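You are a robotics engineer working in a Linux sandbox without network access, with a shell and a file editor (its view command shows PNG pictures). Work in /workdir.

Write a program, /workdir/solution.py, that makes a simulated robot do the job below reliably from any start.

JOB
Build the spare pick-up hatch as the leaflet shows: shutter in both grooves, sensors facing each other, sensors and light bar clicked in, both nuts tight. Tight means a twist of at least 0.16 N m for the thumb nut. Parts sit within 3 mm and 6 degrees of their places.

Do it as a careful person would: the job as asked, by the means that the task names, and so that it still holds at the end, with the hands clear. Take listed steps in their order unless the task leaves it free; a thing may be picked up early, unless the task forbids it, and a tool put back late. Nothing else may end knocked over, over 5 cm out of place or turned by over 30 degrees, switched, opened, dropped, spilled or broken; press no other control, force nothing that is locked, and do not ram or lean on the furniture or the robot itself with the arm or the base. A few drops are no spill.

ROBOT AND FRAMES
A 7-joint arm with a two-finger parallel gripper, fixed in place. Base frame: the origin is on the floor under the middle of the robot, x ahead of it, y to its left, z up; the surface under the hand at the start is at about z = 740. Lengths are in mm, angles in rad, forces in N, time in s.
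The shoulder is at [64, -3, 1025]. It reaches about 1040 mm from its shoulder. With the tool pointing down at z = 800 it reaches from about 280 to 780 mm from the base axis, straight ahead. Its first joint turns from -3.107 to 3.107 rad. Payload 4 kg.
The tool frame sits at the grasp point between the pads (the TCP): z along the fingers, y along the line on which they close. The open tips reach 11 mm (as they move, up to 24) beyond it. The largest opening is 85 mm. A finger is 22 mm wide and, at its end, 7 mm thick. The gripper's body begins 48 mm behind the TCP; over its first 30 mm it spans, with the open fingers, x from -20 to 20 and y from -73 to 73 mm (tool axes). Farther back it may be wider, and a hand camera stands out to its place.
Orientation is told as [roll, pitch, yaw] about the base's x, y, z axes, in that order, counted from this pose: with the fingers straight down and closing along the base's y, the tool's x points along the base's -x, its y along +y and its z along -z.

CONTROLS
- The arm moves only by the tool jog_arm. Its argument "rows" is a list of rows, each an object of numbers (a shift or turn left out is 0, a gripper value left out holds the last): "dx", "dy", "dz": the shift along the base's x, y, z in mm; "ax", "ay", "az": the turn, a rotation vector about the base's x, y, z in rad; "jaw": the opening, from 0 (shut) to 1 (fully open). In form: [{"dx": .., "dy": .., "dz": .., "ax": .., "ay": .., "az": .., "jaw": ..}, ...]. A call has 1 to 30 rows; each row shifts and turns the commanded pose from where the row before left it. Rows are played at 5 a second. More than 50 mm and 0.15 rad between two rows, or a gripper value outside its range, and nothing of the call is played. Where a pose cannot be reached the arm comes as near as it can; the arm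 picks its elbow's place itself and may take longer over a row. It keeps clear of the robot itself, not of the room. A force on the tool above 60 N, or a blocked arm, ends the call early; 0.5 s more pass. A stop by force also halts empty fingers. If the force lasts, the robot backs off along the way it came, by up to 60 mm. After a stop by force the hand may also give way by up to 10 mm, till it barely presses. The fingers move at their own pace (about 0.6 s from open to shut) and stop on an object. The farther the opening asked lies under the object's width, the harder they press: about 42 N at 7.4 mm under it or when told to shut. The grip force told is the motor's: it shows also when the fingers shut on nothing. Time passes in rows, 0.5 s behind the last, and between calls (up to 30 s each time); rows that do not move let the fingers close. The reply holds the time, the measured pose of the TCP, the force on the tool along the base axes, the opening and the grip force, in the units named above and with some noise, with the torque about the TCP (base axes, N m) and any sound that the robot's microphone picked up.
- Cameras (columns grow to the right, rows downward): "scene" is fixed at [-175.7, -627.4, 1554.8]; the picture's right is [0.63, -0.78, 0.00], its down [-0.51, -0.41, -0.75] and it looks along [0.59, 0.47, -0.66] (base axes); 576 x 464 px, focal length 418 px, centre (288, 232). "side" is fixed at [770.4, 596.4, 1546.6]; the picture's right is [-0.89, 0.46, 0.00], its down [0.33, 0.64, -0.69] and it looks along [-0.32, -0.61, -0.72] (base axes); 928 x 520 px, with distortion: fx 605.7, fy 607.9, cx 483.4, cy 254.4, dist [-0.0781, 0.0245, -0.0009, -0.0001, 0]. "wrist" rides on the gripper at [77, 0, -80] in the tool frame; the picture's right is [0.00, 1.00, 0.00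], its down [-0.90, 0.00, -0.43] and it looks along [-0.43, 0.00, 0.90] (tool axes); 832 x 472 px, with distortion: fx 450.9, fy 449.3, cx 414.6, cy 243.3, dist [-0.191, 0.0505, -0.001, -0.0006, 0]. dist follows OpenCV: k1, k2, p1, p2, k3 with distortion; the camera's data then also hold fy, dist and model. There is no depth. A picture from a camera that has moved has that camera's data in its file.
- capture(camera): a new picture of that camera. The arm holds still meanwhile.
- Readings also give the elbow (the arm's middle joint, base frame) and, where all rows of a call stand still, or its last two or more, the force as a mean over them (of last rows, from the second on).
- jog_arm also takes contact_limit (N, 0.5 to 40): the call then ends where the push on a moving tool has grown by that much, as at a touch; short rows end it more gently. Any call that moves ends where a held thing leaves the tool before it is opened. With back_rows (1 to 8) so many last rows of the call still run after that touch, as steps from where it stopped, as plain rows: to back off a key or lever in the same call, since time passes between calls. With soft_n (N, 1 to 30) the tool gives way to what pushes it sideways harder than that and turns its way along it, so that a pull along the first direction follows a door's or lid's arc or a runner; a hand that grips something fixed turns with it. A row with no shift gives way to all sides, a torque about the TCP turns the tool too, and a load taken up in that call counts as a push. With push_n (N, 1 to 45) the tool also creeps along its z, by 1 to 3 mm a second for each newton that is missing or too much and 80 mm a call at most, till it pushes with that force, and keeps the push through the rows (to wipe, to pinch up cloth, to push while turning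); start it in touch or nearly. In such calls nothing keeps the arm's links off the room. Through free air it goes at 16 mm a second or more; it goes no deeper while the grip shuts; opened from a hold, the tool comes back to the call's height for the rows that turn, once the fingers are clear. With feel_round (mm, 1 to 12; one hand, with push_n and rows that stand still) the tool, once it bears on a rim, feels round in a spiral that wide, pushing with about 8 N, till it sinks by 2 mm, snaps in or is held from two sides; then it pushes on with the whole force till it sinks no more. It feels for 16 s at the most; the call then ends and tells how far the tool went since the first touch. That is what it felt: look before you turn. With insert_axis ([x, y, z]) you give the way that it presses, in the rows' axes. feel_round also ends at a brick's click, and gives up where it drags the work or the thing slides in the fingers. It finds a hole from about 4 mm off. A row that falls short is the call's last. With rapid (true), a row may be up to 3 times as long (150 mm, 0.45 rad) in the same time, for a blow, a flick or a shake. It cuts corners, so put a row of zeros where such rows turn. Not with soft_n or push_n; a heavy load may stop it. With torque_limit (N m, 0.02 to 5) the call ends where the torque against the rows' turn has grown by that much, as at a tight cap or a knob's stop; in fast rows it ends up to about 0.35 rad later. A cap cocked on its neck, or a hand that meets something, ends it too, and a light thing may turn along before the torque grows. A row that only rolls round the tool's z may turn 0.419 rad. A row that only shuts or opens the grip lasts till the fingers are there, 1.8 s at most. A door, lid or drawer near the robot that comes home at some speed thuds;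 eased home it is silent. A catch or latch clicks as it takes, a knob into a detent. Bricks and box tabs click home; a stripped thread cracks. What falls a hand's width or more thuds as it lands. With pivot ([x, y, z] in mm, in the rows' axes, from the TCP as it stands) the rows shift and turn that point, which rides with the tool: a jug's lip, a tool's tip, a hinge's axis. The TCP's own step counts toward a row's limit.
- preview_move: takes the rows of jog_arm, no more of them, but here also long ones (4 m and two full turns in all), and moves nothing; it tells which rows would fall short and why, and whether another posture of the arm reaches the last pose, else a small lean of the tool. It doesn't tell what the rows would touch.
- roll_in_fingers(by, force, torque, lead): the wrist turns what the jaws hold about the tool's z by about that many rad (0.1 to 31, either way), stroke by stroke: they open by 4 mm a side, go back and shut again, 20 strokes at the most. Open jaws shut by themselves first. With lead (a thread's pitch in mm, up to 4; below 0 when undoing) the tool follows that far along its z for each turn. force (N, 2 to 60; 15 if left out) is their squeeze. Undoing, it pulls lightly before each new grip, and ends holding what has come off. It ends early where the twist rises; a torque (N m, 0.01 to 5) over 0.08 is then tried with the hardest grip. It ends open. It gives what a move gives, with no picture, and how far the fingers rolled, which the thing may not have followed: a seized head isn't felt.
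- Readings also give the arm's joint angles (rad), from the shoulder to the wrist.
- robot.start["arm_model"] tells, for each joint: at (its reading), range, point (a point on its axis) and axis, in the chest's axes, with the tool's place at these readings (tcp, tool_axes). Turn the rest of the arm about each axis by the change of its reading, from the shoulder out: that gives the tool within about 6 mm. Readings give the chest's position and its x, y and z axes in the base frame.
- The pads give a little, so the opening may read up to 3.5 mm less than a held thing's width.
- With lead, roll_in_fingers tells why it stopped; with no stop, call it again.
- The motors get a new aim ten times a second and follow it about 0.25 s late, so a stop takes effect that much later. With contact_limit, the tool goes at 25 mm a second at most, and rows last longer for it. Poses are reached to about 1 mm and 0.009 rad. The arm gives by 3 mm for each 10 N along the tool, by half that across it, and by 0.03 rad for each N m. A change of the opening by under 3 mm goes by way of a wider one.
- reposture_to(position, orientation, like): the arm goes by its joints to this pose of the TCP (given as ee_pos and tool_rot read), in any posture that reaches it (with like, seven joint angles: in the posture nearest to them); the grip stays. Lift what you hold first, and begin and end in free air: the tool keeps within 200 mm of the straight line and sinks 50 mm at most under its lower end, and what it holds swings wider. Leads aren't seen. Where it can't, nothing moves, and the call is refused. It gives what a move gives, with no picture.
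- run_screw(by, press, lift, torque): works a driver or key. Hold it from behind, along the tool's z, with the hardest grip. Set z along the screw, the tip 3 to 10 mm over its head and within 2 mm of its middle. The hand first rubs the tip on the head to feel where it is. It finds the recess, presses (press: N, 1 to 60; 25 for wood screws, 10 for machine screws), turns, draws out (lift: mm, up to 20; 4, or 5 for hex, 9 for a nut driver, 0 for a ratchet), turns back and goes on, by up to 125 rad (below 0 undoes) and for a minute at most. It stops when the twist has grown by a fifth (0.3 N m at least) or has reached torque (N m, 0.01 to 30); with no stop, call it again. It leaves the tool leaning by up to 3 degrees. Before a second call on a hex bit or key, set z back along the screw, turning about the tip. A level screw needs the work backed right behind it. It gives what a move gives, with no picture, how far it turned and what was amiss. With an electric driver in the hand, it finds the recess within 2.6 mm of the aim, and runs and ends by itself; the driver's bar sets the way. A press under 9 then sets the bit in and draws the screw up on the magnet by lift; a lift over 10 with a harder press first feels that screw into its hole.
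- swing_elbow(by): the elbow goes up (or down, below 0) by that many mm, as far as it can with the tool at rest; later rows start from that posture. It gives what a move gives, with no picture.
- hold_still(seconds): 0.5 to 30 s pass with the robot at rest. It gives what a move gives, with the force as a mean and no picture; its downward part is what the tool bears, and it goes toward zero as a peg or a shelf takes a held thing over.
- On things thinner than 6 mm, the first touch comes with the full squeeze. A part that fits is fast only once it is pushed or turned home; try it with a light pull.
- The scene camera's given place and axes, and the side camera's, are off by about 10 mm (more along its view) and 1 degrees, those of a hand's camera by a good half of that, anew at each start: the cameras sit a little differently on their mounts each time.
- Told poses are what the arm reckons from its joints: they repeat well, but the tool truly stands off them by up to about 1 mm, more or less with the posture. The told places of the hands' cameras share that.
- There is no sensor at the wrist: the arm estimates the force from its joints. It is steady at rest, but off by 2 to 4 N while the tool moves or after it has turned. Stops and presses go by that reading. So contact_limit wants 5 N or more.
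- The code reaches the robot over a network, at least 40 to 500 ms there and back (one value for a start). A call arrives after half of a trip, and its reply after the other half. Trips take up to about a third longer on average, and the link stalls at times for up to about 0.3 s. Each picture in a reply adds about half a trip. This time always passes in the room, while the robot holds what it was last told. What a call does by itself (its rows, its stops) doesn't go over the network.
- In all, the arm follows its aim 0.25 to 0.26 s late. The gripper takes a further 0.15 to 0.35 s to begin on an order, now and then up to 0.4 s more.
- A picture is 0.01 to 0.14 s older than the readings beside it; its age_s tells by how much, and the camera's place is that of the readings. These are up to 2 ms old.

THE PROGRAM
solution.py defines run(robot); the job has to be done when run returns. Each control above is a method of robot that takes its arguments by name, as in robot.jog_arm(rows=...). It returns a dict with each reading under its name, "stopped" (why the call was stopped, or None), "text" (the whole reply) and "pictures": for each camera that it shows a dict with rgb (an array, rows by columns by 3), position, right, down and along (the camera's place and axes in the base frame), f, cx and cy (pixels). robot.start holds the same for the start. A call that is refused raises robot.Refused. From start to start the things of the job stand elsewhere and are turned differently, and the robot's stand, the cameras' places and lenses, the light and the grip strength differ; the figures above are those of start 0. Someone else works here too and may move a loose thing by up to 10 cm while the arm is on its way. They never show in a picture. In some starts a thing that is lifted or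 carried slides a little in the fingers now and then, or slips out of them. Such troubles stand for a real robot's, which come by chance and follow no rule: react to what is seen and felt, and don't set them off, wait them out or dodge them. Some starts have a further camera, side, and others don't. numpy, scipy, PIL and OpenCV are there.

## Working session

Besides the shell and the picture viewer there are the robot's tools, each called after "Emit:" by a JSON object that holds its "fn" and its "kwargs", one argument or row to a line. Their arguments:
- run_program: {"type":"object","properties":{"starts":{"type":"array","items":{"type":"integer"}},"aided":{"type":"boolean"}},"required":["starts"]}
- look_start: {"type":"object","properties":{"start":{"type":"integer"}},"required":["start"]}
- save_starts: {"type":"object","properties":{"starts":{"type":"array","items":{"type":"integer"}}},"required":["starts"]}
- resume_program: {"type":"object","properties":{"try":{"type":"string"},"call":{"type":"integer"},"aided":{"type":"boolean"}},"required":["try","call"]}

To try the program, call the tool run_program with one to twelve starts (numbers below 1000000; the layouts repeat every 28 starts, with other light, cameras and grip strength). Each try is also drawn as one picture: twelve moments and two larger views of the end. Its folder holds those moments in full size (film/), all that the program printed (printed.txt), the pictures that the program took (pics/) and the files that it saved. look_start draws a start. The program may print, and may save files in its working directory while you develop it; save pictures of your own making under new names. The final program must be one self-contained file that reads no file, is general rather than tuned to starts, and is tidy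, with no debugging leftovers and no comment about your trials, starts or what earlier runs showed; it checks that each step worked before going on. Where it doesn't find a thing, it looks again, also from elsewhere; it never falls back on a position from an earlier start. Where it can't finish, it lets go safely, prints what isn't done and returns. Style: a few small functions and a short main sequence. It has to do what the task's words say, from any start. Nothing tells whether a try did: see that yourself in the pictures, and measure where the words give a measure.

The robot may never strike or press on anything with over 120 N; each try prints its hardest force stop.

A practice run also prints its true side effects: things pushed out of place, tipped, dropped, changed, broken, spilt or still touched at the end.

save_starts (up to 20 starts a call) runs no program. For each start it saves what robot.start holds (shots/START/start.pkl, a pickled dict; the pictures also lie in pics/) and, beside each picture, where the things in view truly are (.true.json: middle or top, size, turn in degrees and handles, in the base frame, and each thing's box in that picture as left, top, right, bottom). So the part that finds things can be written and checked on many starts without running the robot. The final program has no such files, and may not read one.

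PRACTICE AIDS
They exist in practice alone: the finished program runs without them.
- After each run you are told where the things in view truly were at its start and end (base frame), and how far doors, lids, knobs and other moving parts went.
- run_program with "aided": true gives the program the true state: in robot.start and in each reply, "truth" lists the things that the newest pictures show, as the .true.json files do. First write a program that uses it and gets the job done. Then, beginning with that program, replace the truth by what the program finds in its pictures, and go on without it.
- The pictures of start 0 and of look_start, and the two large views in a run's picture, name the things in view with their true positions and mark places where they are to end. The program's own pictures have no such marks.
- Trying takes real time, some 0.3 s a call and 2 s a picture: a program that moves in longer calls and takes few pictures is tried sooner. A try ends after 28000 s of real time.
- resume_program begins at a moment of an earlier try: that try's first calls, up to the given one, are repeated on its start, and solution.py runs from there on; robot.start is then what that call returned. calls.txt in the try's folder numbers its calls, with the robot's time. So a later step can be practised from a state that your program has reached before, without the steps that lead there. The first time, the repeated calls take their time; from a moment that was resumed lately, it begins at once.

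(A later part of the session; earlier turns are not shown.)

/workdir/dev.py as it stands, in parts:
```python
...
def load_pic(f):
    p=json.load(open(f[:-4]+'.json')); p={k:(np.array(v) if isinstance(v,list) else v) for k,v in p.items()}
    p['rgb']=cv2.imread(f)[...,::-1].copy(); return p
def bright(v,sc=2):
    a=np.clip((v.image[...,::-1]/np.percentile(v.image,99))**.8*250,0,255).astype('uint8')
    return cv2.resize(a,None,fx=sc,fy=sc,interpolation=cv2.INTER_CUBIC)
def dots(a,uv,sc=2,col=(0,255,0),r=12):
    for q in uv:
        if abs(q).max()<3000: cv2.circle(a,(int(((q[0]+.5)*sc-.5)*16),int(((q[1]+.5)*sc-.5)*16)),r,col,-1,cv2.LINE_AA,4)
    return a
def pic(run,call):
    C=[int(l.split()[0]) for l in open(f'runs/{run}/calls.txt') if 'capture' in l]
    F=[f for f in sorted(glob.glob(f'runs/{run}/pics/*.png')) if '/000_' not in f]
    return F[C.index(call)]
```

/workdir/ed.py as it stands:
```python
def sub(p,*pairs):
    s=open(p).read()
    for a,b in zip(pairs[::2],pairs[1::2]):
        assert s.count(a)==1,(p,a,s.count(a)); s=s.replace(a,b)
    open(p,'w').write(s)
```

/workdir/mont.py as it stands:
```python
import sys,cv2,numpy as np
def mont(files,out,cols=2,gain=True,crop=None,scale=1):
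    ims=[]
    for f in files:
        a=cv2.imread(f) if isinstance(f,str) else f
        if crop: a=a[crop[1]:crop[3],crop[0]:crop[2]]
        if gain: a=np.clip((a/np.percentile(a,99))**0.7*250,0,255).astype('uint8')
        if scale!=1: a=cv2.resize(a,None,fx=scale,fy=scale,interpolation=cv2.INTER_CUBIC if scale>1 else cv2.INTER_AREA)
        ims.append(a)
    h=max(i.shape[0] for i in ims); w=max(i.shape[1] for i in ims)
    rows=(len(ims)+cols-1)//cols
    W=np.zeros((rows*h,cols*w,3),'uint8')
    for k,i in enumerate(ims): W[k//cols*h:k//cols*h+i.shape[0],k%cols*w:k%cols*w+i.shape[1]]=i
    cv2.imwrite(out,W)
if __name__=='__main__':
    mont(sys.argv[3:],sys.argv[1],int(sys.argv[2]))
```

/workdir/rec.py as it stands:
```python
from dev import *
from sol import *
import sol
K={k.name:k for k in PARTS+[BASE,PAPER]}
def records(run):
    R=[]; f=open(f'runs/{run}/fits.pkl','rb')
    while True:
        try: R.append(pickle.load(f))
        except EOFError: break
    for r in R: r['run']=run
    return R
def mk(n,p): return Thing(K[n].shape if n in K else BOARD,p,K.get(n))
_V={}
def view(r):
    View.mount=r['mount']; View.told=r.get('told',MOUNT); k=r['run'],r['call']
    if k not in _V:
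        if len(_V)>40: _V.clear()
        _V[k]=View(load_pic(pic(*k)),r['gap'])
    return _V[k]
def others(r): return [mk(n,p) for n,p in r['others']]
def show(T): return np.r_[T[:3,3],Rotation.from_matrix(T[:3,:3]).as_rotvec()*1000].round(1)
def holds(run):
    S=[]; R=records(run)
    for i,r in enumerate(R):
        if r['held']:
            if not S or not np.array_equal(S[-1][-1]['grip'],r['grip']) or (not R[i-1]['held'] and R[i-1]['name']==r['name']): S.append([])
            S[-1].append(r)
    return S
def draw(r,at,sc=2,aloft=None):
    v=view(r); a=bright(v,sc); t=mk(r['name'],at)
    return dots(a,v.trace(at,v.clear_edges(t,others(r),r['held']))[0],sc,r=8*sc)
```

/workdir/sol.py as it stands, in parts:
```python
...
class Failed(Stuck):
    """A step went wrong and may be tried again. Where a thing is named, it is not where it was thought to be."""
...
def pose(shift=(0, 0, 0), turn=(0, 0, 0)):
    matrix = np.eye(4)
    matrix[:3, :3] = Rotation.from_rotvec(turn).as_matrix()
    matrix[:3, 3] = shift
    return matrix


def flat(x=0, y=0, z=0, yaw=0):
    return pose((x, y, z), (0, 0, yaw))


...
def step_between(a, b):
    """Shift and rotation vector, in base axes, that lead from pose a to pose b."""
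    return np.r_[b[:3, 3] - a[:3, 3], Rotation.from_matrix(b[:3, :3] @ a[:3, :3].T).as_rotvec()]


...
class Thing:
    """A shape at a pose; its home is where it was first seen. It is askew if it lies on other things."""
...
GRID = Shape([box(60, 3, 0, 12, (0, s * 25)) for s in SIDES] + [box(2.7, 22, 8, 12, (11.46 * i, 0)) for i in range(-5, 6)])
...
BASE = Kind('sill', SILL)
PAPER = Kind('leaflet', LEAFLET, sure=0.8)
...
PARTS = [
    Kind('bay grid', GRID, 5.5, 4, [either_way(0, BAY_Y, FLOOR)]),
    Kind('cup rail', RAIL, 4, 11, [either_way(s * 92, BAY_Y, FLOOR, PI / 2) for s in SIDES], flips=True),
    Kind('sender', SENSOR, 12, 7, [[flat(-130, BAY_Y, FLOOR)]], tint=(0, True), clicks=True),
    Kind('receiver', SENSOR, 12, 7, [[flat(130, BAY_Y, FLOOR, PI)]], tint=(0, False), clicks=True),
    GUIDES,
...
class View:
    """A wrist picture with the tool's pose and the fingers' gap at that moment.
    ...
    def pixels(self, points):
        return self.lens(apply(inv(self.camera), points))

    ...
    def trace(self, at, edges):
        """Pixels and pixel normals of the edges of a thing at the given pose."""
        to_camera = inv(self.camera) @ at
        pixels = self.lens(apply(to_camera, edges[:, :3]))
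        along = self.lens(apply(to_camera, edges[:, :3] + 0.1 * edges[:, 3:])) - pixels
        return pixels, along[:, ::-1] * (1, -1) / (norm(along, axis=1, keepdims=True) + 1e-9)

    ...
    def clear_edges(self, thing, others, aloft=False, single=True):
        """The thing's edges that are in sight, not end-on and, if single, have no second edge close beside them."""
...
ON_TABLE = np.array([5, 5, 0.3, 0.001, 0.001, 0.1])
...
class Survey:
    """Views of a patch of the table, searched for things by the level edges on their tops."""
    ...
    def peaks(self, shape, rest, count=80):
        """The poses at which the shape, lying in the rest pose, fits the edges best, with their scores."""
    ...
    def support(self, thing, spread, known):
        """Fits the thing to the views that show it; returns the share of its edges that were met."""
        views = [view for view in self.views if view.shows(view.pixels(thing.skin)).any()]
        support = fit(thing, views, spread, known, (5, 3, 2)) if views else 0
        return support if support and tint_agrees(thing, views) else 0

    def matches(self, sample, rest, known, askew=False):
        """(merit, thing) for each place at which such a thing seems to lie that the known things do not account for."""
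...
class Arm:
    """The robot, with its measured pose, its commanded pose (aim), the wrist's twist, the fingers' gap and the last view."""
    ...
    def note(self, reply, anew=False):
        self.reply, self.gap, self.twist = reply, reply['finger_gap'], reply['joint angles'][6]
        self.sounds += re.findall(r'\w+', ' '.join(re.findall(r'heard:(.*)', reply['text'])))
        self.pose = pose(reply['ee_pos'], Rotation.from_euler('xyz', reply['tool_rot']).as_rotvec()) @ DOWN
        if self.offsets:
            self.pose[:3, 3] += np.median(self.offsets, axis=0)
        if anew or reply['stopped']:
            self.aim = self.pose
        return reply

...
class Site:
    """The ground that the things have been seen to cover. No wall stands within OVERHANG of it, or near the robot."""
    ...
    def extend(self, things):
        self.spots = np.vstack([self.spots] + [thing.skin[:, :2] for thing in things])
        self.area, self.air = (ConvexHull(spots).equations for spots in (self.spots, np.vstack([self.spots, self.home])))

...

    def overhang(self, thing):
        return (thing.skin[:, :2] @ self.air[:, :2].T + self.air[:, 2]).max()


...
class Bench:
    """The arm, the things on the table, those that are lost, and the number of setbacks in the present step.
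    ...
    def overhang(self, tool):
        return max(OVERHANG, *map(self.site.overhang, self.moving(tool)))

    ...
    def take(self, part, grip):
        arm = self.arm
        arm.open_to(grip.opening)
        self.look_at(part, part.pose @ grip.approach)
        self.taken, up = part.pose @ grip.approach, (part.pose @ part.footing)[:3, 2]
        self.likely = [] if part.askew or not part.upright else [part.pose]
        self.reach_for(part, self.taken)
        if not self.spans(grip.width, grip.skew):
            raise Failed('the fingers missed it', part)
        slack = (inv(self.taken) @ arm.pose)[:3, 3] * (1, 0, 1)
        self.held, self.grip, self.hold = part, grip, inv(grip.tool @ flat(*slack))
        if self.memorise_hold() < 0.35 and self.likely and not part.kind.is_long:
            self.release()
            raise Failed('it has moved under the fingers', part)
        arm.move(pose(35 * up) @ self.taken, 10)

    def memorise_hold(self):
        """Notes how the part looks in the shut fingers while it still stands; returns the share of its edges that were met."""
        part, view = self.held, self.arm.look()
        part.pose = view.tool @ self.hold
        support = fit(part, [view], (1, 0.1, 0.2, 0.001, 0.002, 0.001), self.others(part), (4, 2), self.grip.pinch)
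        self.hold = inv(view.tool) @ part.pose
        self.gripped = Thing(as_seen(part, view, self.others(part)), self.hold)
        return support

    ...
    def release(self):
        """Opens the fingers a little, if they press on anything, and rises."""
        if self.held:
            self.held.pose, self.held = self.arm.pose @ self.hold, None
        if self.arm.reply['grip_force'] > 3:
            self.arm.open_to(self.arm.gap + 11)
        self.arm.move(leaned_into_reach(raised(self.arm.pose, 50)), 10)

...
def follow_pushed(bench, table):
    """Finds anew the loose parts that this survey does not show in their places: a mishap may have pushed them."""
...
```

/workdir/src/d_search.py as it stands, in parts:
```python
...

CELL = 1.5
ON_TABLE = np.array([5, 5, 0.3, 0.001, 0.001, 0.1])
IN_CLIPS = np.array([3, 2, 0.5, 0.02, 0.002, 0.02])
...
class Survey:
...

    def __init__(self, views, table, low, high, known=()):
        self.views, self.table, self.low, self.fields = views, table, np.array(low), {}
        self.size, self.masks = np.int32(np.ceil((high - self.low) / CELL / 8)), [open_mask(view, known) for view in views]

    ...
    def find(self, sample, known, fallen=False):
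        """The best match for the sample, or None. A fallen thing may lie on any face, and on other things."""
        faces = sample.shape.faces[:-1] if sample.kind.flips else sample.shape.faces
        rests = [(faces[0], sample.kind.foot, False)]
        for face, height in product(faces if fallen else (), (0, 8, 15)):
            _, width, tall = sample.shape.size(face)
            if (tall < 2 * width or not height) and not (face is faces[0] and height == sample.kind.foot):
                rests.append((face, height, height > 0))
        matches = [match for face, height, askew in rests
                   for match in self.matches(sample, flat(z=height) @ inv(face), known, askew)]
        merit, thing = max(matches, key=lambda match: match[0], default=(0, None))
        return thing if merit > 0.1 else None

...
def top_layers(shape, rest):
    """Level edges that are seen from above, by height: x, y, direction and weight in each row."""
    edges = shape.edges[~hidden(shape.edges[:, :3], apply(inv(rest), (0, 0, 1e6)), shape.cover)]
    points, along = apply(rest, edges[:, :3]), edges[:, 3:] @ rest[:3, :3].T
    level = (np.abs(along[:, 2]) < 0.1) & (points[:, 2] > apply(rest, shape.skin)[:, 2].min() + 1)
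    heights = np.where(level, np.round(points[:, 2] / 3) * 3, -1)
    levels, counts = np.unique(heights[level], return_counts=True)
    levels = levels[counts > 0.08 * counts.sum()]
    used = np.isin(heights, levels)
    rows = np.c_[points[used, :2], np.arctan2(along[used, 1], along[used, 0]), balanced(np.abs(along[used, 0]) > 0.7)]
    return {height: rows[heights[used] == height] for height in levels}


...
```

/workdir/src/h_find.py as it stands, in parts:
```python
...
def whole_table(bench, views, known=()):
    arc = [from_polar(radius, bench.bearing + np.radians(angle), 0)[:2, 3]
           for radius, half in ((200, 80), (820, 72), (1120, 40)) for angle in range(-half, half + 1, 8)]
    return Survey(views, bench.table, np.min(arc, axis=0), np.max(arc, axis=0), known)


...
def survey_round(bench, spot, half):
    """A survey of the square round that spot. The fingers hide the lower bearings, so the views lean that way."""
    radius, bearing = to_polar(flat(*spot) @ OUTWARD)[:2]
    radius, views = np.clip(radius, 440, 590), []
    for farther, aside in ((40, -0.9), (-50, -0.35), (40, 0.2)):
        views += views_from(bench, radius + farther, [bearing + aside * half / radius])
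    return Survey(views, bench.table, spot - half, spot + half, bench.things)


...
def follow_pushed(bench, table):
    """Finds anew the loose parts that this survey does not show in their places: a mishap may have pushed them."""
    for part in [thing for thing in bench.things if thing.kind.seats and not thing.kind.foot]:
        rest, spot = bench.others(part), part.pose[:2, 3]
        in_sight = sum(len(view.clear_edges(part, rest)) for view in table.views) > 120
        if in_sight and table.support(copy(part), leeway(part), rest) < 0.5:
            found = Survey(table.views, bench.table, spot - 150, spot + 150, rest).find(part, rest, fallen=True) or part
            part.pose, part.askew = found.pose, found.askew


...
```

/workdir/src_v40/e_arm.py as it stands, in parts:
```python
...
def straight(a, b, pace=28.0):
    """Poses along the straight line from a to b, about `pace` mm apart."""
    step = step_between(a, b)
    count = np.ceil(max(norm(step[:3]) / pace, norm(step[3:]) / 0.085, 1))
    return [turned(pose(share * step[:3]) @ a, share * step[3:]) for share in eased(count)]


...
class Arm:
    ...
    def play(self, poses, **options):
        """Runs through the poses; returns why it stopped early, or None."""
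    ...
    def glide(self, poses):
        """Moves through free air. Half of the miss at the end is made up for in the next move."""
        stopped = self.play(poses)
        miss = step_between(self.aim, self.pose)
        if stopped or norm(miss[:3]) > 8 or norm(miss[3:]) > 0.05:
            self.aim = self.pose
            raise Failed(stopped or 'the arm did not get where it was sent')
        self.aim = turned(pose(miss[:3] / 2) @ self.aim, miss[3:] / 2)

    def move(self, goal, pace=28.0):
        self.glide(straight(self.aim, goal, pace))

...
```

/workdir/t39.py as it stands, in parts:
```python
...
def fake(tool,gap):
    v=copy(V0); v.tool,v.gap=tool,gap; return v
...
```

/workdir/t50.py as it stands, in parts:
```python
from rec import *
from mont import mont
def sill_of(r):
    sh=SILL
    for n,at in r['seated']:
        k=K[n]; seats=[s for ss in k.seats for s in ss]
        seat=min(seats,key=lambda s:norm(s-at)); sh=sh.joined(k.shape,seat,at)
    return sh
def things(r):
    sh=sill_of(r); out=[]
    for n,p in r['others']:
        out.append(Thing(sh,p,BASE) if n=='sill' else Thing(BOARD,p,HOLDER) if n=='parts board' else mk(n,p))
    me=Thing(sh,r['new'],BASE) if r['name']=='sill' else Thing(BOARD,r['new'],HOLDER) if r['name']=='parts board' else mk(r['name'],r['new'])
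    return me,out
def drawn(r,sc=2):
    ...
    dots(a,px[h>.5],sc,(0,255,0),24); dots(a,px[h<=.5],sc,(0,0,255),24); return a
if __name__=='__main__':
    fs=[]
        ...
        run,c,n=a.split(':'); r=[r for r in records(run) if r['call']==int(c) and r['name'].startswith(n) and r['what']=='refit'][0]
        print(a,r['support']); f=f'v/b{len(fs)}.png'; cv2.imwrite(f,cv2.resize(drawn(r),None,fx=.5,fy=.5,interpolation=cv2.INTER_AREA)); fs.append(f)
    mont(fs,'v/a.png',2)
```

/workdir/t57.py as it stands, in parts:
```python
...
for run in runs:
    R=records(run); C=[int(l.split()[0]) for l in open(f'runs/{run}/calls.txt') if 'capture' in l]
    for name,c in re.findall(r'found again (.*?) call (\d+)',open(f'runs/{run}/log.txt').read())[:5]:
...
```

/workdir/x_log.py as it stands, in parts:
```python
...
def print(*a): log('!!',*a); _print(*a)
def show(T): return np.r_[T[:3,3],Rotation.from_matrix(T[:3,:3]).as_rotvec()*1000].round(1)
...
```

```bash
cd /workdir && cat > t61.py <<'E'
from t50 import *
run='041_start423'
R=records(run); r=[r for r in R if r['call']==33][0]
C=[int(l.split()[0])-68 for l in open(f'runs/{run}/calls.txt') if 'capture' in l][-48:]
F=[f for f in sorted(glob.glob(f'runs/{run}/pics/*.png')) if '/000_' not in f]
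View.mount,View.told=r['mount'],r['told']
def V(c): return View(load_pic(F[C.index(c)]),85.3)
me,ot=things(r)
place=pose((640,96,800),np.array([1209.2,-1209.2,1209.2])/1000)@flat(z=0)
if __name__=='__main__':
    views=[V(c) for c in (50,52,54)]; spot=place[:2,3]; S=Survey(views,740,spot-280,spot+280,ot)
    t=Thing(GRID,place,me.kind); print('confirm',S.support(t,ON_TABLE,ot),show(t.pose))
    for i,face in enumerate(GRID.faces):
        print(i,[(round(s,2),show(p)[:3]) for s,p in S.peaks(GRID,inv(face))[:3]],[(round(m,3),show(x.pose)) for m,x in S.matches(me,inv(face),ot)])
    fs=[]
    for v in views:
        a=bright(v,3); dots(a,v.trace(t.pose,v.clear_edges(t,ot))[0],3,r=16); p=np.int32(v.pixels(t.skin).mean(axis=0)*3)
        f=f'v/b{len(fs)}.png'; cv2.imwrite(f,a[max(p[1]-250,0):p[1]+250,max(p[0]-250,0):p[0]+250]); fs.append(f)
    mont(fs,'v/a.png',3)
    site=Site(); site.extend(ot+[me]); fake=Thing(GRID,pose((611.9,856.9,768),np.array([1465.7,667.7,667.7])/1000),me.kind)
    print('overhang',site.overhang(fake)); vs=[V(c) for c in (112,114,116)]; S=Survey(vs,740,fake.pose[:2,3]-200,fake.pose[:2,3]+200,ot); print(S.support(fake,ON_TABLE,ot),[sum(1 for _ in v.clear_edges(fake,ot)) for v in vs])
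E
python t61.py
```

```text
confirm 0.9344694439114125 [  640.4    95.6   799.9  1208.9 -1209.4  1208.6]
0 [(np.float32(0.13), array([825.8, 260.8, 740. ])), (np.float32(0.13), array([801.8, 290.8, 740. ])), (np.float32(0.12), array([840.8, 239.8, 740. ]))] []
1 [(np.float32(0.28), array([ 780.3, -137.7,  768. ])), (np.float32(0.26), array([ 390.3, -143.7,  768. ])), (np.float32(0.26), array([877.6, -40.4, 768. ]))] []
2 [] []
3 [] []
4 [(np.float32(0.25), array([ 397. , -152.5,  768. ])), (np.float32(0.25), array([883.2, -33.8, 768. ])), (np.float32(0.24), array([ 435. , -114.4,  768. ]))] []
5 [(np.float32(0.14), array([804.8, 290.8, 752. ])), (np.float32(0.14), array([828.8, 263.8, 752. ])), (np.float32(0.12), array([603.8, 161.8, 752. ]))] []
overhang 234.66175760828355
0.8513473311594562 [0, 49, 751]
```

View /workdir/v/a.png

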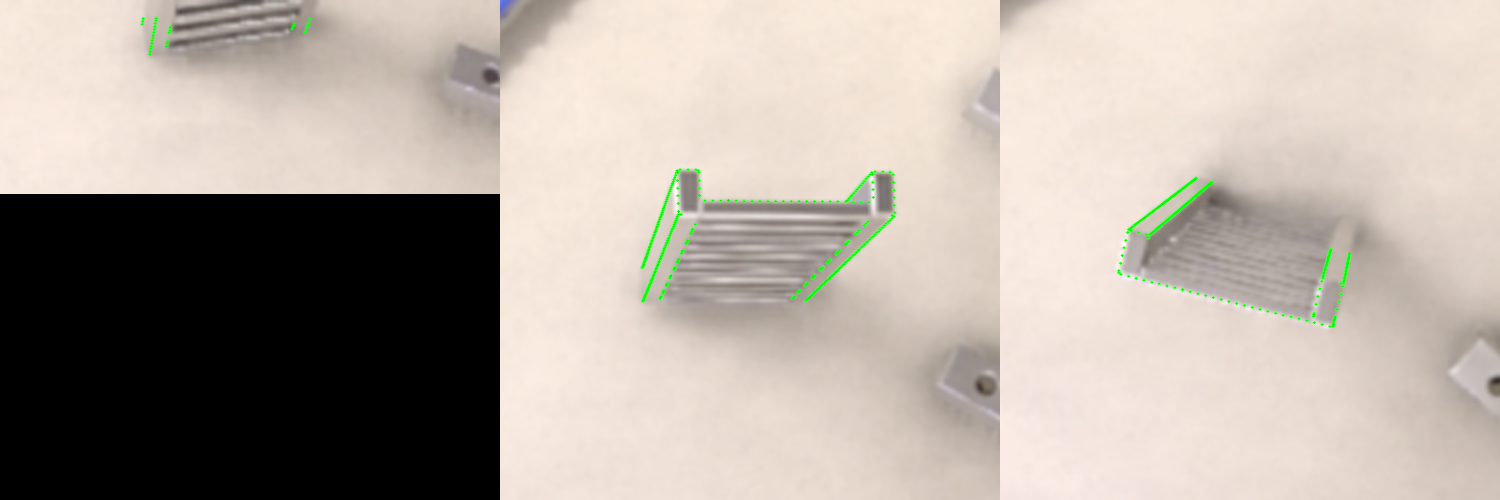

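```bash
cd /workdir && python - <<'E'
from ed import sub
sub('src/d_search.py',
"CELL = 1.5\n","CELL, STRAY = 1.5, 150\n",
'''    def __init__(self, views, table, low, high, known=()):
        self.views, self.table, self.low, self.fields = views, table, np.array(low), {}
''',
'''    def __init__(self, bench, views, low, high, known=()):
        self.views, self.table, self.site, self.low, self.fields = views, bench.table, bench.site, np.array(low), {}
''',
'''        """The best match for the sample, or None. A fallen thing may lie on any face, and on other things."""
''',
'''        """The best match for the sample, or None. A fallen thing may lie on any face and on other things, but not far off."""
''',
'''                   for match in self.matches(sample, flat(z=height) @ inv(face), known, askew)]
''',
'''                   for match in self.matches(sample, flat(z=height) @ inv(face), known, askew)
                   if not fallen or self.site.overhang(match[1]) < STRAY]
''',
"    levels = levels[counts > 0.08 * counts.sum()]\n",
"    levels = levels[(counts > 0.08 * counts.sum()) | (counts == counts.max(initial=0))]\n")
sub('src/h_find.py',
"Survey(views, bench.table, np.min","Survey(bench, views, np.min",
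"Survey(views, bench.table, spot - half","Survey(bench, views, spot - half",
"Survey(table.views, bench.table, spot - 150","Survey(bench, table.views, spot - 150")
sub('src/e_arm.py',
'''        stopped = self.play(poses)
        miss = step_between(self.aim, self.pose)
        if stopped or norm(miss[:3]) > 8 or norm(miss[3:]) > 0.05:
            self.aim = self.pose
''',
'''        way, stopped = [self.aim, *poses], self.play(poses)
        miss = step_between(self.aim, self.pose)
        if stopped or norm(miss[:3]) > 8 or norm(miss[3:]) > 0.05:
            self.aim = self.pose
            if stopped and 'left the tool' not in stopped:
                self.back_off(way)
''',
'''    def move(self, goal, pace=28.0):''',
'''    def back_off(self, way):
        """Goes two poses back along the way on which it has run into something."""
        here = np.argmin([norm(step_between(at, self.pose) * np.repeat((1, 300), 3)) for at in way])
        self.play(straight(self.aim, way[max(here - 2, 0)], 10))

    def move(self, goal, pace=28.0):''')
E
sh mk.sh; cat > t62.py <<'E'
from t61 import *
b=Bench.__new__(Bench); b.table=740; b.site=Site(); b.site.extend(ot+[me])
views=[V(c) for c in (50,52,54)]; spot=place[:2,3]; S=Survey(b,views,spot-280,spot+280,ot)
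for i in (2,3):
    face=GRID.faces[i]; print(i,list(top_layers(GRID,inv(face))),[(round(s,2),show(p)[:3]) for s,p in S.peaks(GRID,inv(face))[:3]],[(round(m,3),show(x.pose)) for m,x in S.matches(me,inv(face),ot)])
t=S.find(me,ot,True); print(t and show(t.pose), show(place))
if t: print(t.pose[:3,2],place[:3,2])
for k in PARTS+[BASE,PAPER]:
    print(k.name,[list(map(int,top_layers(k.shape,inv(f)))) for f in k.shape.faces])
E
python t62.py
```

```text
2 [np.float64(120.0)] [(np.float32(0.48), array([640.4,  96.5, 800. ])), (np.float32(0.38), array([922.4, 340.4, 800. ])), (np.float32(0.34), array([573.3, 281.3, 800. ]))] [(np.float64(0.332), array([  640.4,    95.7,   799.9,  1209. , -1209.3,  1208.8]))]
3 [np.float64(120.0)] [(np.float32(0.53), array([640.5,  96.5, 800. ])), (np.float32(0.37), array([922.4, 340.6, 800. ])), (np.float32(0.34), array([571.7, 277.9, 800. ]))] [(np.float64(0.372), array([  640.4,    95.7,   799.9,  1209.6,  1209. , -1209.8]))]
[  640.4    95.7   799.9  1209.6  1209.  -1209.8] [  640.     96.    800.   1209.2 -1209.2  1209.2]
[-0. -1. -0.] [ 0. -1. -0.]
bay grid [[9, 12], [6, 51, 57], [120], [120], [6, 51, 57], [3, 12]]
cup rail [[15], [15], [99], [99], [15], [15]]
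sender [[33], [18], [21], [21], [18], [33]]
receiver [[33], [18], [21], [21], [18], [33]]
door guide [[159], [9, 15, 24], [27], [27], [9, 15, 24], [159]]
shutter [[138, 153], [3, 6, 9], [15, 255, 270], [15, 255, 270], [3, 6, 9], [15, 153]]
head bar [[18, 24], [3, 6, 21, 24, 27], [60, 249, 309], [60, 249, 309], [3, 6, 21, 24, 27], [6, 24]]
thumb nut [[12], [24], [9, 15, 24], [9, 15, 24], [24], []]
light bar [[9, 15], [0, 12, 15], [3, 177, 180], [3, 177, 180], [0, 12, 15], [6, 15]]
sill [[12, 15, 18], [36, 99, 171], [315], [315], [72, 135, 171], [186, 198]]
leaflet [[3, 12, 75, 90], [0, 6, 39, 45], [273, 399, 420], [21, 147, 420], [147, 156, 186, 192], [177, 189, 255, 264]]
```

Emit:
{"fn": "resume_program", "kwargs": {
  "try": "040_start423",
  "call": 68,
  "aided": true
}}

```text
start 423: the program ran to its end; ended at 1569 s after 452 calls; force stops 0; side effects: none; picture: runs/042_start423/film.png
truly, at the start (base frame, mm): hatch sill middle [376.0, 300.0, 839.0], turned -10.0 degrees; door guide middle [226.0, 677.0, 832.0], turned -113.0 degrees; cup rail middle [772.0, 133.0, 747.0], turned 61.0 degrees; door guide middle [300.0, 628.0, 832.0], turned -133.0 degrees; cup rail middle [756.0, 37.0, 747.0], turned 61.0 degrees; bay grid middle [645.0, -28.0, 746.0], turned -88.0 degrees; shutter pane middle [298.0, 706.0, 828.0], turned -33.0 degrees; head bar middle [550.0, 162.0, 751.0], turned 46.0 degrees; beam sender middle [165.0, 403.0, 756.0], turned 105.0 degrees; beam receiver middle [-11.0, 507.0, 756.0], turned -17.0 degrees; thumb nut middle [54.0, 408.0, 746.0], turned -121.0 degrees; thumb nut middle [125.0, 558.0, 746.0], turned 126.0 degrees; light bar middle [604.0, 112.0, 748.0], turned 25.0 degrees
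truly, at the end (base frame, mm): hatch sill middle [376.0, 300.0, 839.0], turned -10.0 degrees; door guide middle [527.0, 339.0, 833.0], turned 169.0 degrees; cup rail middle [283.0, 299.0, 760.0], turned 170.0 degrees; door guide middle [250.0, 390.0, 833.0], turned -11.0 degrees; cup rail middle [464.0, 265.0, 760.0], turned -9.0 degrees; bay grid middle [374.0, 283.0, 759.0], turned -11.0 degrees; shutter pane middle [387.0, 365.0, 829.0], turned 169.0 degrees; head bar middle [389.0, 365.0, 924.0], turned -10.0 degrees; beam sender middle [247.0, 306.0, 769.0], turned -11.0 degrees; beam receiver middle [500.0, 259.0, 769.0], turned -10.0 degrees; thumb nut middle [248.0, 390.0, 937.0], turned -20.0 degrees; thumb nut middle [529.0, 338.0, 937.0], turned -165.0 degrees; light bar middle [389.0, 365.0, 940.0], turned -10.0 degrees
bay grid: it faces the other way
bay grid: stopped in row 9: the held thing left the tool; the commanded pose is now the measured one
bay grid: it faces the other way
head bar: stopped in row 1: the held thing left the tool; the commanded pose is now the measured one
The hatch is built.
```

```bash
cd /workdir; grep -n "found again\|^!!\|^==\|fetch\|lifted\|take\|memo\|seated\|wall" runs/042_start423/log.txt | cut -c1-210
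```

```text
2:== bay grid [ 647.7  -59.3  740.4   -0.     0.  1576.5] call 23 t 206.4
3:  take w 56.0 80.0 tool [ 0.   0.  25.5] axis [ 0.  0. -1.] wrist [592.84   0.91  -1.46]
5:!! bay grid: it faces the other way
6:== bay grid [  648.5   -61.4   752.5 -2196.8 -2245.7    -0.2] call 29 t 257.9
7:  fetch to [  640.     96.    800.   1209.2 -1209.2  1209.2]
8:  take w 56.0 80.0 tool [ 51.9   0.  -12.4] axis [-0.71  0.    0.71] wrist [620.35   1.26   0.83]
10:  #38 memo 0.93 1050 [-0.8  0.2  0.6] true-est [ 0.4 -1.   0. ] tilt 180
11:  lifted off-centre true-est [-24.2  -1.1 -24.9] tilt 180
13:!! bay grid: stopped in row 9: the held thing left the tool; the commanded pose is now the measured one
14:found again bay grid call 58 [ 619.   -70.4  739.4    0.1   -0.  1806.5] up [0. 0. 1.] askew False [([618.0, -70.0, 746.0], 180, [740.0, 752.0])]
15:== bay grid [ 619.   -70.4  739.4    0.1   -0.  1806.5] call 58 t 339.4
16:  take w 56.0 80.0 tool [ 0.   0.  25.5] axis [ 0.  0. -1.] wrist [565.59   0.83  -1.21]
18:!! bay grid: it faces the other way
19:== bay grid [ 621.5  -74.2  751.1 1963.3 2452.4   -0.1] call 63 t 371.9
20:  fetch to [  524.2   -25.8   800.    613.9 -1482.2   613.9]
21:  take w 56.0 80.0 tool [ 51.9   0.  -12.4] axis [-0.71 -0.    0.71] wrist [538.66   1.01  -2.43]
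23:  #71 memo 0.73 2198 [ 0.6  0.4 -2.9] true-est [-0.4  1.1 -0.6] tilt 180
24:  lifted off-centre true-est [ 24.9   1.2 -24.8] tilt 180
25:found again bay grid call 92 [  525.2   -25.6   800.1   614.5 -1482.    614.3] up [1. 0. 0.] askew False [([520.0, -29.0, 800.0], 90, [740.0, 860.0])]
26:  fetch to [ 520.     0.   740.     0.     0.  2356.2]
27:  take w 56.0 80.0 tool [51.9  0.  24.4] axis [-0.71 -0.   -0.71] wrist [356.68   0.78   2.64]
29:  #100 memo 0.73 857 [-0.2  0.   0.4] true-est [-0.6 -1.6 -0.5] tilt 90
30:  lifted off-centre true-est [ 24.3  -1.5 -25.2] tilt 90
31:found again bay grid call 122 [ 529.    -7.7  740.1    0.    -0.  2353.5] up [0. 0. 1.] askew False [([519.0, 1.0, 746.0], 0, [740.0, 752.0])]
32:  take w 56.0 80.0 tool [ 0.   0.  25.5] axis [ 0.  0. -1.] wrist [471.7    0.61  -0.77]
34:  #130 memo 0.84 2671 [0.  0.2 3.1] true-est [-1.   0.4  0.4] tilt 0
43:  seated [  -0.2  -17.6   12.6    1.3    0.2 3136.8]
44:== cup rail [ 774.3  133.   740.     0.     0.  2634.4] call 141 t 592.5
45:  take w 16.0 40.0 tool [ 1.7 -0.  29.5] axis [-0.09  0.   -1.  ] wrist [706.75   1.26  -0.73]
47:  #148 memo 0.88 295 [ 0.3  0.  -0.3] true-est [-1.6  0.4 -0.4] tilt 0
56:  seated [  -91.7   -17.8    12.6     0.2     0.3 -1571. ]
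57:== cup rail [ 758.1   36.8  740.2    0.1    0.  2641.9] call 160 t 631.1
58:  take w 16.0 40.0 tool [ 0.   0.  28.6] axis [ 0.  0. -1.] wrist [701.13   1.29  -0.55]
60:  #167 memo 0.91 297 [ 0.  -0.  -0.5] true-est [-1.9  0.1 -0.4] tilt 0
72:  seated [  91.6  -19.    12.7    0.1   -0.2 1591.5]
73:== sender [ 167.5  401.2  740.    -0.     0.  1806. ] call 181 t 681.0
74:  take w 18.0 42.0 tool [ 0.   0.  36.6] axis [ 0.  0. -1.] wrist [419.86   0.53   0.5 ]
76:  #189 memo 0.84 266 [ 0. -0. -0.] true-est [ 0.7 -0.7 -0.1] tilt 0
86:  seated [-130.5  -18.1   12.6   -0.1   -0.4   -0.4]
87:== receiver [  -7.9  505.5  740.1   -0.     0.  2833.8] call 207 t 732.1
88:  take w 18.0 42.0 tool [ 0.   0.  36.6] axis [ 0.  0. -1.] wrist [513.69   0.73  -2.01]
90:  #214 memo 0.86 156 [-0.6  0.  -0.1] true-est [-0.6 -0.1 -0.9] tilt 0
100:  seated [ 129.8  -18.2   12.6   -0.4    0.1 3140.4]
101:== door guide [  301.6   626.9   752.      0.3    -0.5 -2344. ] call 232 t 775.0
102:  take w 24.0 48.0 tool [  0.    0.  154.3] axis [ 0.  0. -1.] wrist [698.47   1.48  -0.41]
104:  #239 memo 0.89 295 [0.1 0.1 0.2] true-est [-0.7 -1.4  0.2] tilt 0
115:  seated [-140.2   65.3   12.7   -1.1    0.8   -1.4]
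116:== door guide [  227.5   675.7   752.      0.2    -0.3 -1985.3] call 254 t 819.4
117:  take w 24.0 48.0 tool [  0.8  -0.  155.2] axis [-0.09  0.   -1.  ] wrist [695.38   1.38  -0.18]
119:  #261 memo 0.76 274 [ 0.5  0.1 -1.3] true-est [-0.1 -1.   0.1] tilt 0
130:  seated [ 140.    65.1   12.7   -0.8   -1.  3140.8]
131:== shutter [ 300.5  704.6  752.    17.9   -6.3 -585.7] call 275 t 862.7
138:  take w 10.0 34.0 tool [  5.  -0. 159.] axis [-0.34  0.   -0.94] wrist [714.19   1.47   1.42]
140:  #310 memo 0.69 468 [-0.  0. -0.] true-est [-0.8  1.1 -0.7] tilt 3
151:  seated [  -0.    65.2   12.6    0.1    0.5 3137.7]
152:== head bar [529.5 181.  740.    0.   -0.1 821.8] call 326 t 961.0
153:  fetch to [520.  60. 740.   0.   0.   0.]
154:  take w 26.0 50.0 tool [-108.5    0.    26.7] axis [ 0.  0. -1.] wrist [411.59   0.48   0.57]
156:  #333 memo 0.47 993 [-0.6  0.   0.6] true-est [-1.  -0.2 -0.5] tilt 0
157:  lifted off-centre true-est [ -1.8  -1.  -34.5] tilt 0
158:  take w 26.0 50.0 tool [ 0.   0.  27.2] axis [ 0.  0. -1.] wrist [466.76   0.61  -0.13]
160:  #347 memo 0.65 1187 [ 0.  -0.  -0.1] true-est [-0.9 -0.7  0.6] tilt 0
162:!! head bar: stopped in row 1: the held thing left the tool; the commanded pose is now the measured one
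163:found again head bar call 364 [ 519.5   65.8  740.1   -0.    -0.  3125. ] up [0. 0. 1.] askew False [([518.0, 66.0, 751.0], 0, [740.0, 763.0])]
164:== head bar [ 519.5   65.8  740.1   -0.    -0.  3125. ] call 364 t 1058.9
165:  take w 26.0 50.0 tool [ 0.   0.  27.2] axis [ 0.  0. -1.] wrist [467.06   0.61  -0.16]
167:  #372 memo 0.64 1184 [ 0.  -0.1  0.2] true-est [-1.1 -0.9  0.8] tilt 0
178:  seated [   -0.     64.5   172.6     0.2     0.4 -3138.8]
179:== thumb nut [  55.6  408.   740.    -0.     0.  1020.1] call 386 t 1129.8
180:  take w 23.8 47.8 tool [ 0.   0.  26.8] axis [ 0.  0. -1.] wrist [411.2    0.48   0.22]
182:  #394 memo 0.86 229 [ 0.3 -0.   0. ] true-est [ 0.7 -1.6 -0.1] tilt 0
194:  seated [-143.3   63.6  190.6   -0.     0.2  785.4]
195:== thumb nut [126.8 557.3 740.    0.    0.  173.5] call 407 t 1330.6
196:  take w 23.8 47.8 tool [ 0.   0.  26.8] axis [ 0.  0. -1.] wrist [563.59   0.83   0.29]
198:  #414 memo 0.88 239 [0.1 0.  0. ] true-est [ 0.9 -1.  -0. ] tilt 0
210:  seated [ 141.8   63.7  190.6   -0.2    0.  -785.4]
211:== light bar [556.3 179.4 739.5  -0.   -0.1 821.2] call 427 t 1528.2
212:  take w 14.0 38.0 tool [ 0.   0.  31.7] axis [ 0.  0. -1.] wrist [530.67   0.76   0.47]
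214:  #434 memo 0.34 888 [-0.2  0.  -0. ] true-est [-0.6 -1.5 -1.5] tilt 0
224:  seated [  0.3  65.1 190.6  -0.   -0.2   1.8]
225:!! The hatch is built.
226:wall 3319 sim 1569.3 cpu 325 calls 452 pics 132
```

View /workdir/runs/042_start423/film.png

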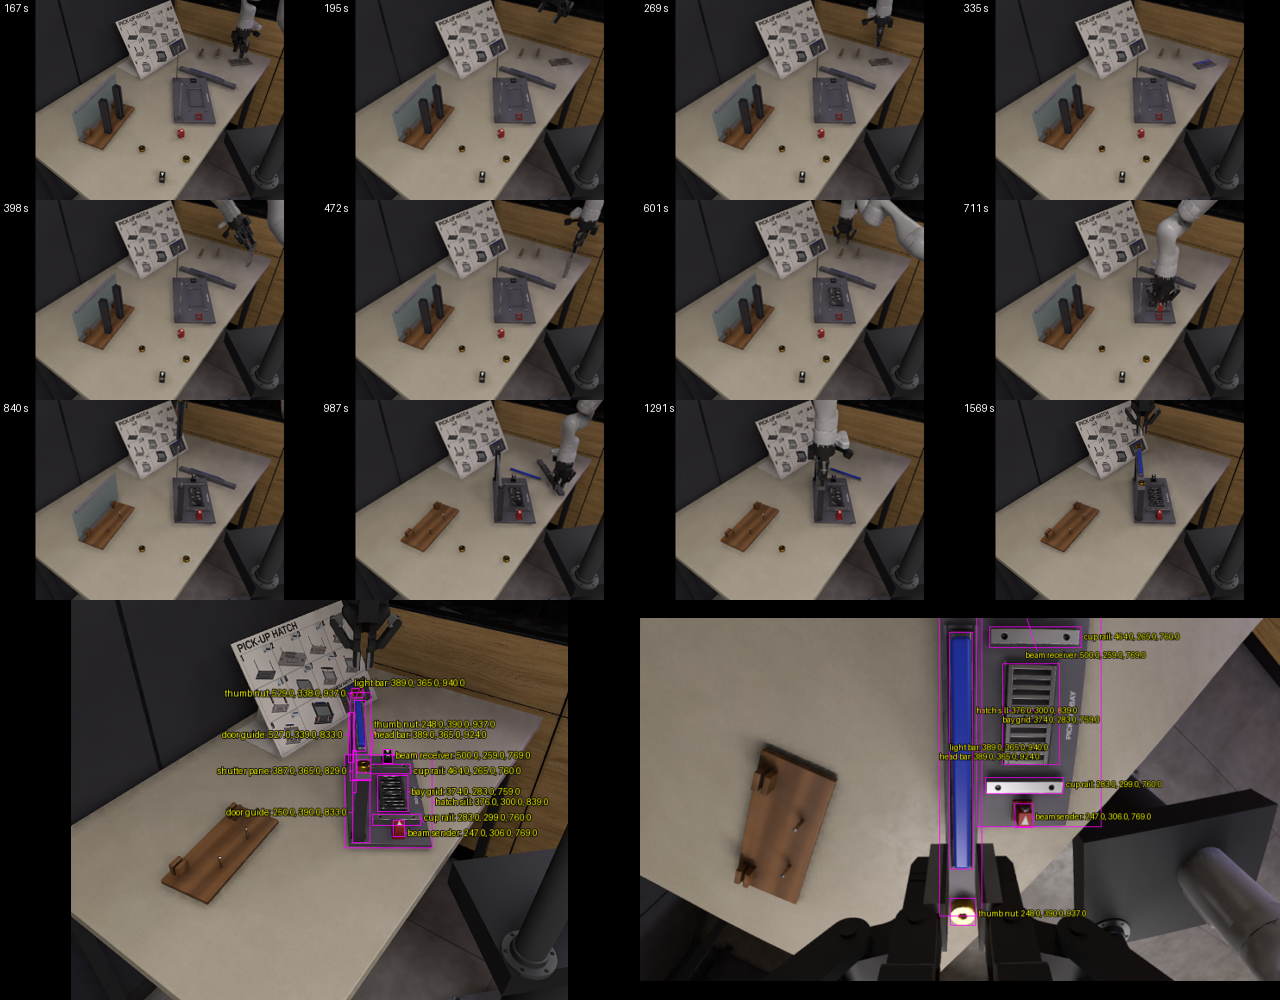

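```bash
cd /workdir && python - <<'E'
from ed import sub
sub('src/g_bench.py',
'''            self.release()
            raise Failed('it has moved under the fingers', part)
''',
'''            self.likely = []
            self.release()
            raise Failed('it has moved under the fingers', part)
''',
'''        """Notes how the part looks in the shut fingers while it still stands; returns the share of its edges that were met."""
''',
'''        """Notes how the part looks in the shut fingers before it is lifted; returns the share of edges met."""
''')
sub('src/d_search.py',
'''        """The best match for the sample, or None. A fallen thing may lie on any face and on other things, but not far off."""
''',
'''        """The best match for the sample, or None. A fallen thing may lie on any face and on others, but not far off."""
''')
E
sh mk.sh; cp sol.py solution.py; cat > t63.py <<'E'
from t50 import *
class Fake:
    Refused=KeyError
    def __init__(s): s.p=np.array([400.,0,900]); s.start=s.rep(None)
    def rep(s,st): return {'finger_gap':85,'joint angles':[0]*7,'text':'','ee_pos':s.p.tolist(),'tool_rot':[0,0,0],'stopped':st}
    def jog_arm(s,rows,**k):
        for r in rows:
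            s.p=s.p+[r['dx'],r['dy'],r['dz']]
            if s.p[1]>120: s.p[1]=119; return s.rep('the arm was blocked')
        return s.rep(None)
f=Fake(); a=Arm(f)
try: a.move(flat(0,200)@a.aim)
except Failed as e: print('failed:',e,f.p)
run='040_start423'; r=[r for r in records(run) if r['call']>81][0]; view(r); me,ot=things(r)
views=[View(load_pic(pic(run,k)),85.3) for k in (77,79,81)]
b=Bench.__new__(Bench); b.things=[t for t in ot if t.kind.name!='light bar']+[me]; b.table=740; b.site=Site(); b.site.extend(b.things)
spot=me.pose[:2,3]; follow_pushed(b,Survey(b,views,spot-200,spot+200,ot)); print([show(t.pose) for t in b.things if t.kind.name=='head bar'])
E
python t63.py; md5sum sol.py solution.py; grep -n "print(\|open(\|truth\|#" solution.py | cut -c1-150; awk 'length>128' solution.py | wc -l; cp -r src src_v43
```

```text
failed: the arm was blocked [400.    29.29 900.  ]
[array([529.7, 181.3, 740. ,   0. ,   0. , 820.3])]
fe8d0226b34955284ae2c910e60fe8d4  sol.py
fe8d0226b34955284ae2c910e60fe8d4  solution.py
35:# ---------------------------------------------------------------- geometry
227:# ---------------------------------------------------------------- parts and hand
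341:# ---------------------------------------------------------------- pictures
623:# ---------------------------------------------------------------- search
797:# ---------------------------------------------------------------- arm
970:# ---------------------------------------------------------------- planning
1166:# ---------------------------------------------------------------- handling
1377:# ---------------------------------------------------------------- finding the things
1516:# ---------------------------------------------------------------- the job
1703:            print(f'{name}: {trouble}')
1718:        print('The hatch is built.')
1720:        print(f'Stopped: {trouble}. Not built in: ' + ', '.join(kind.name for kind, _ in steps))
0
```

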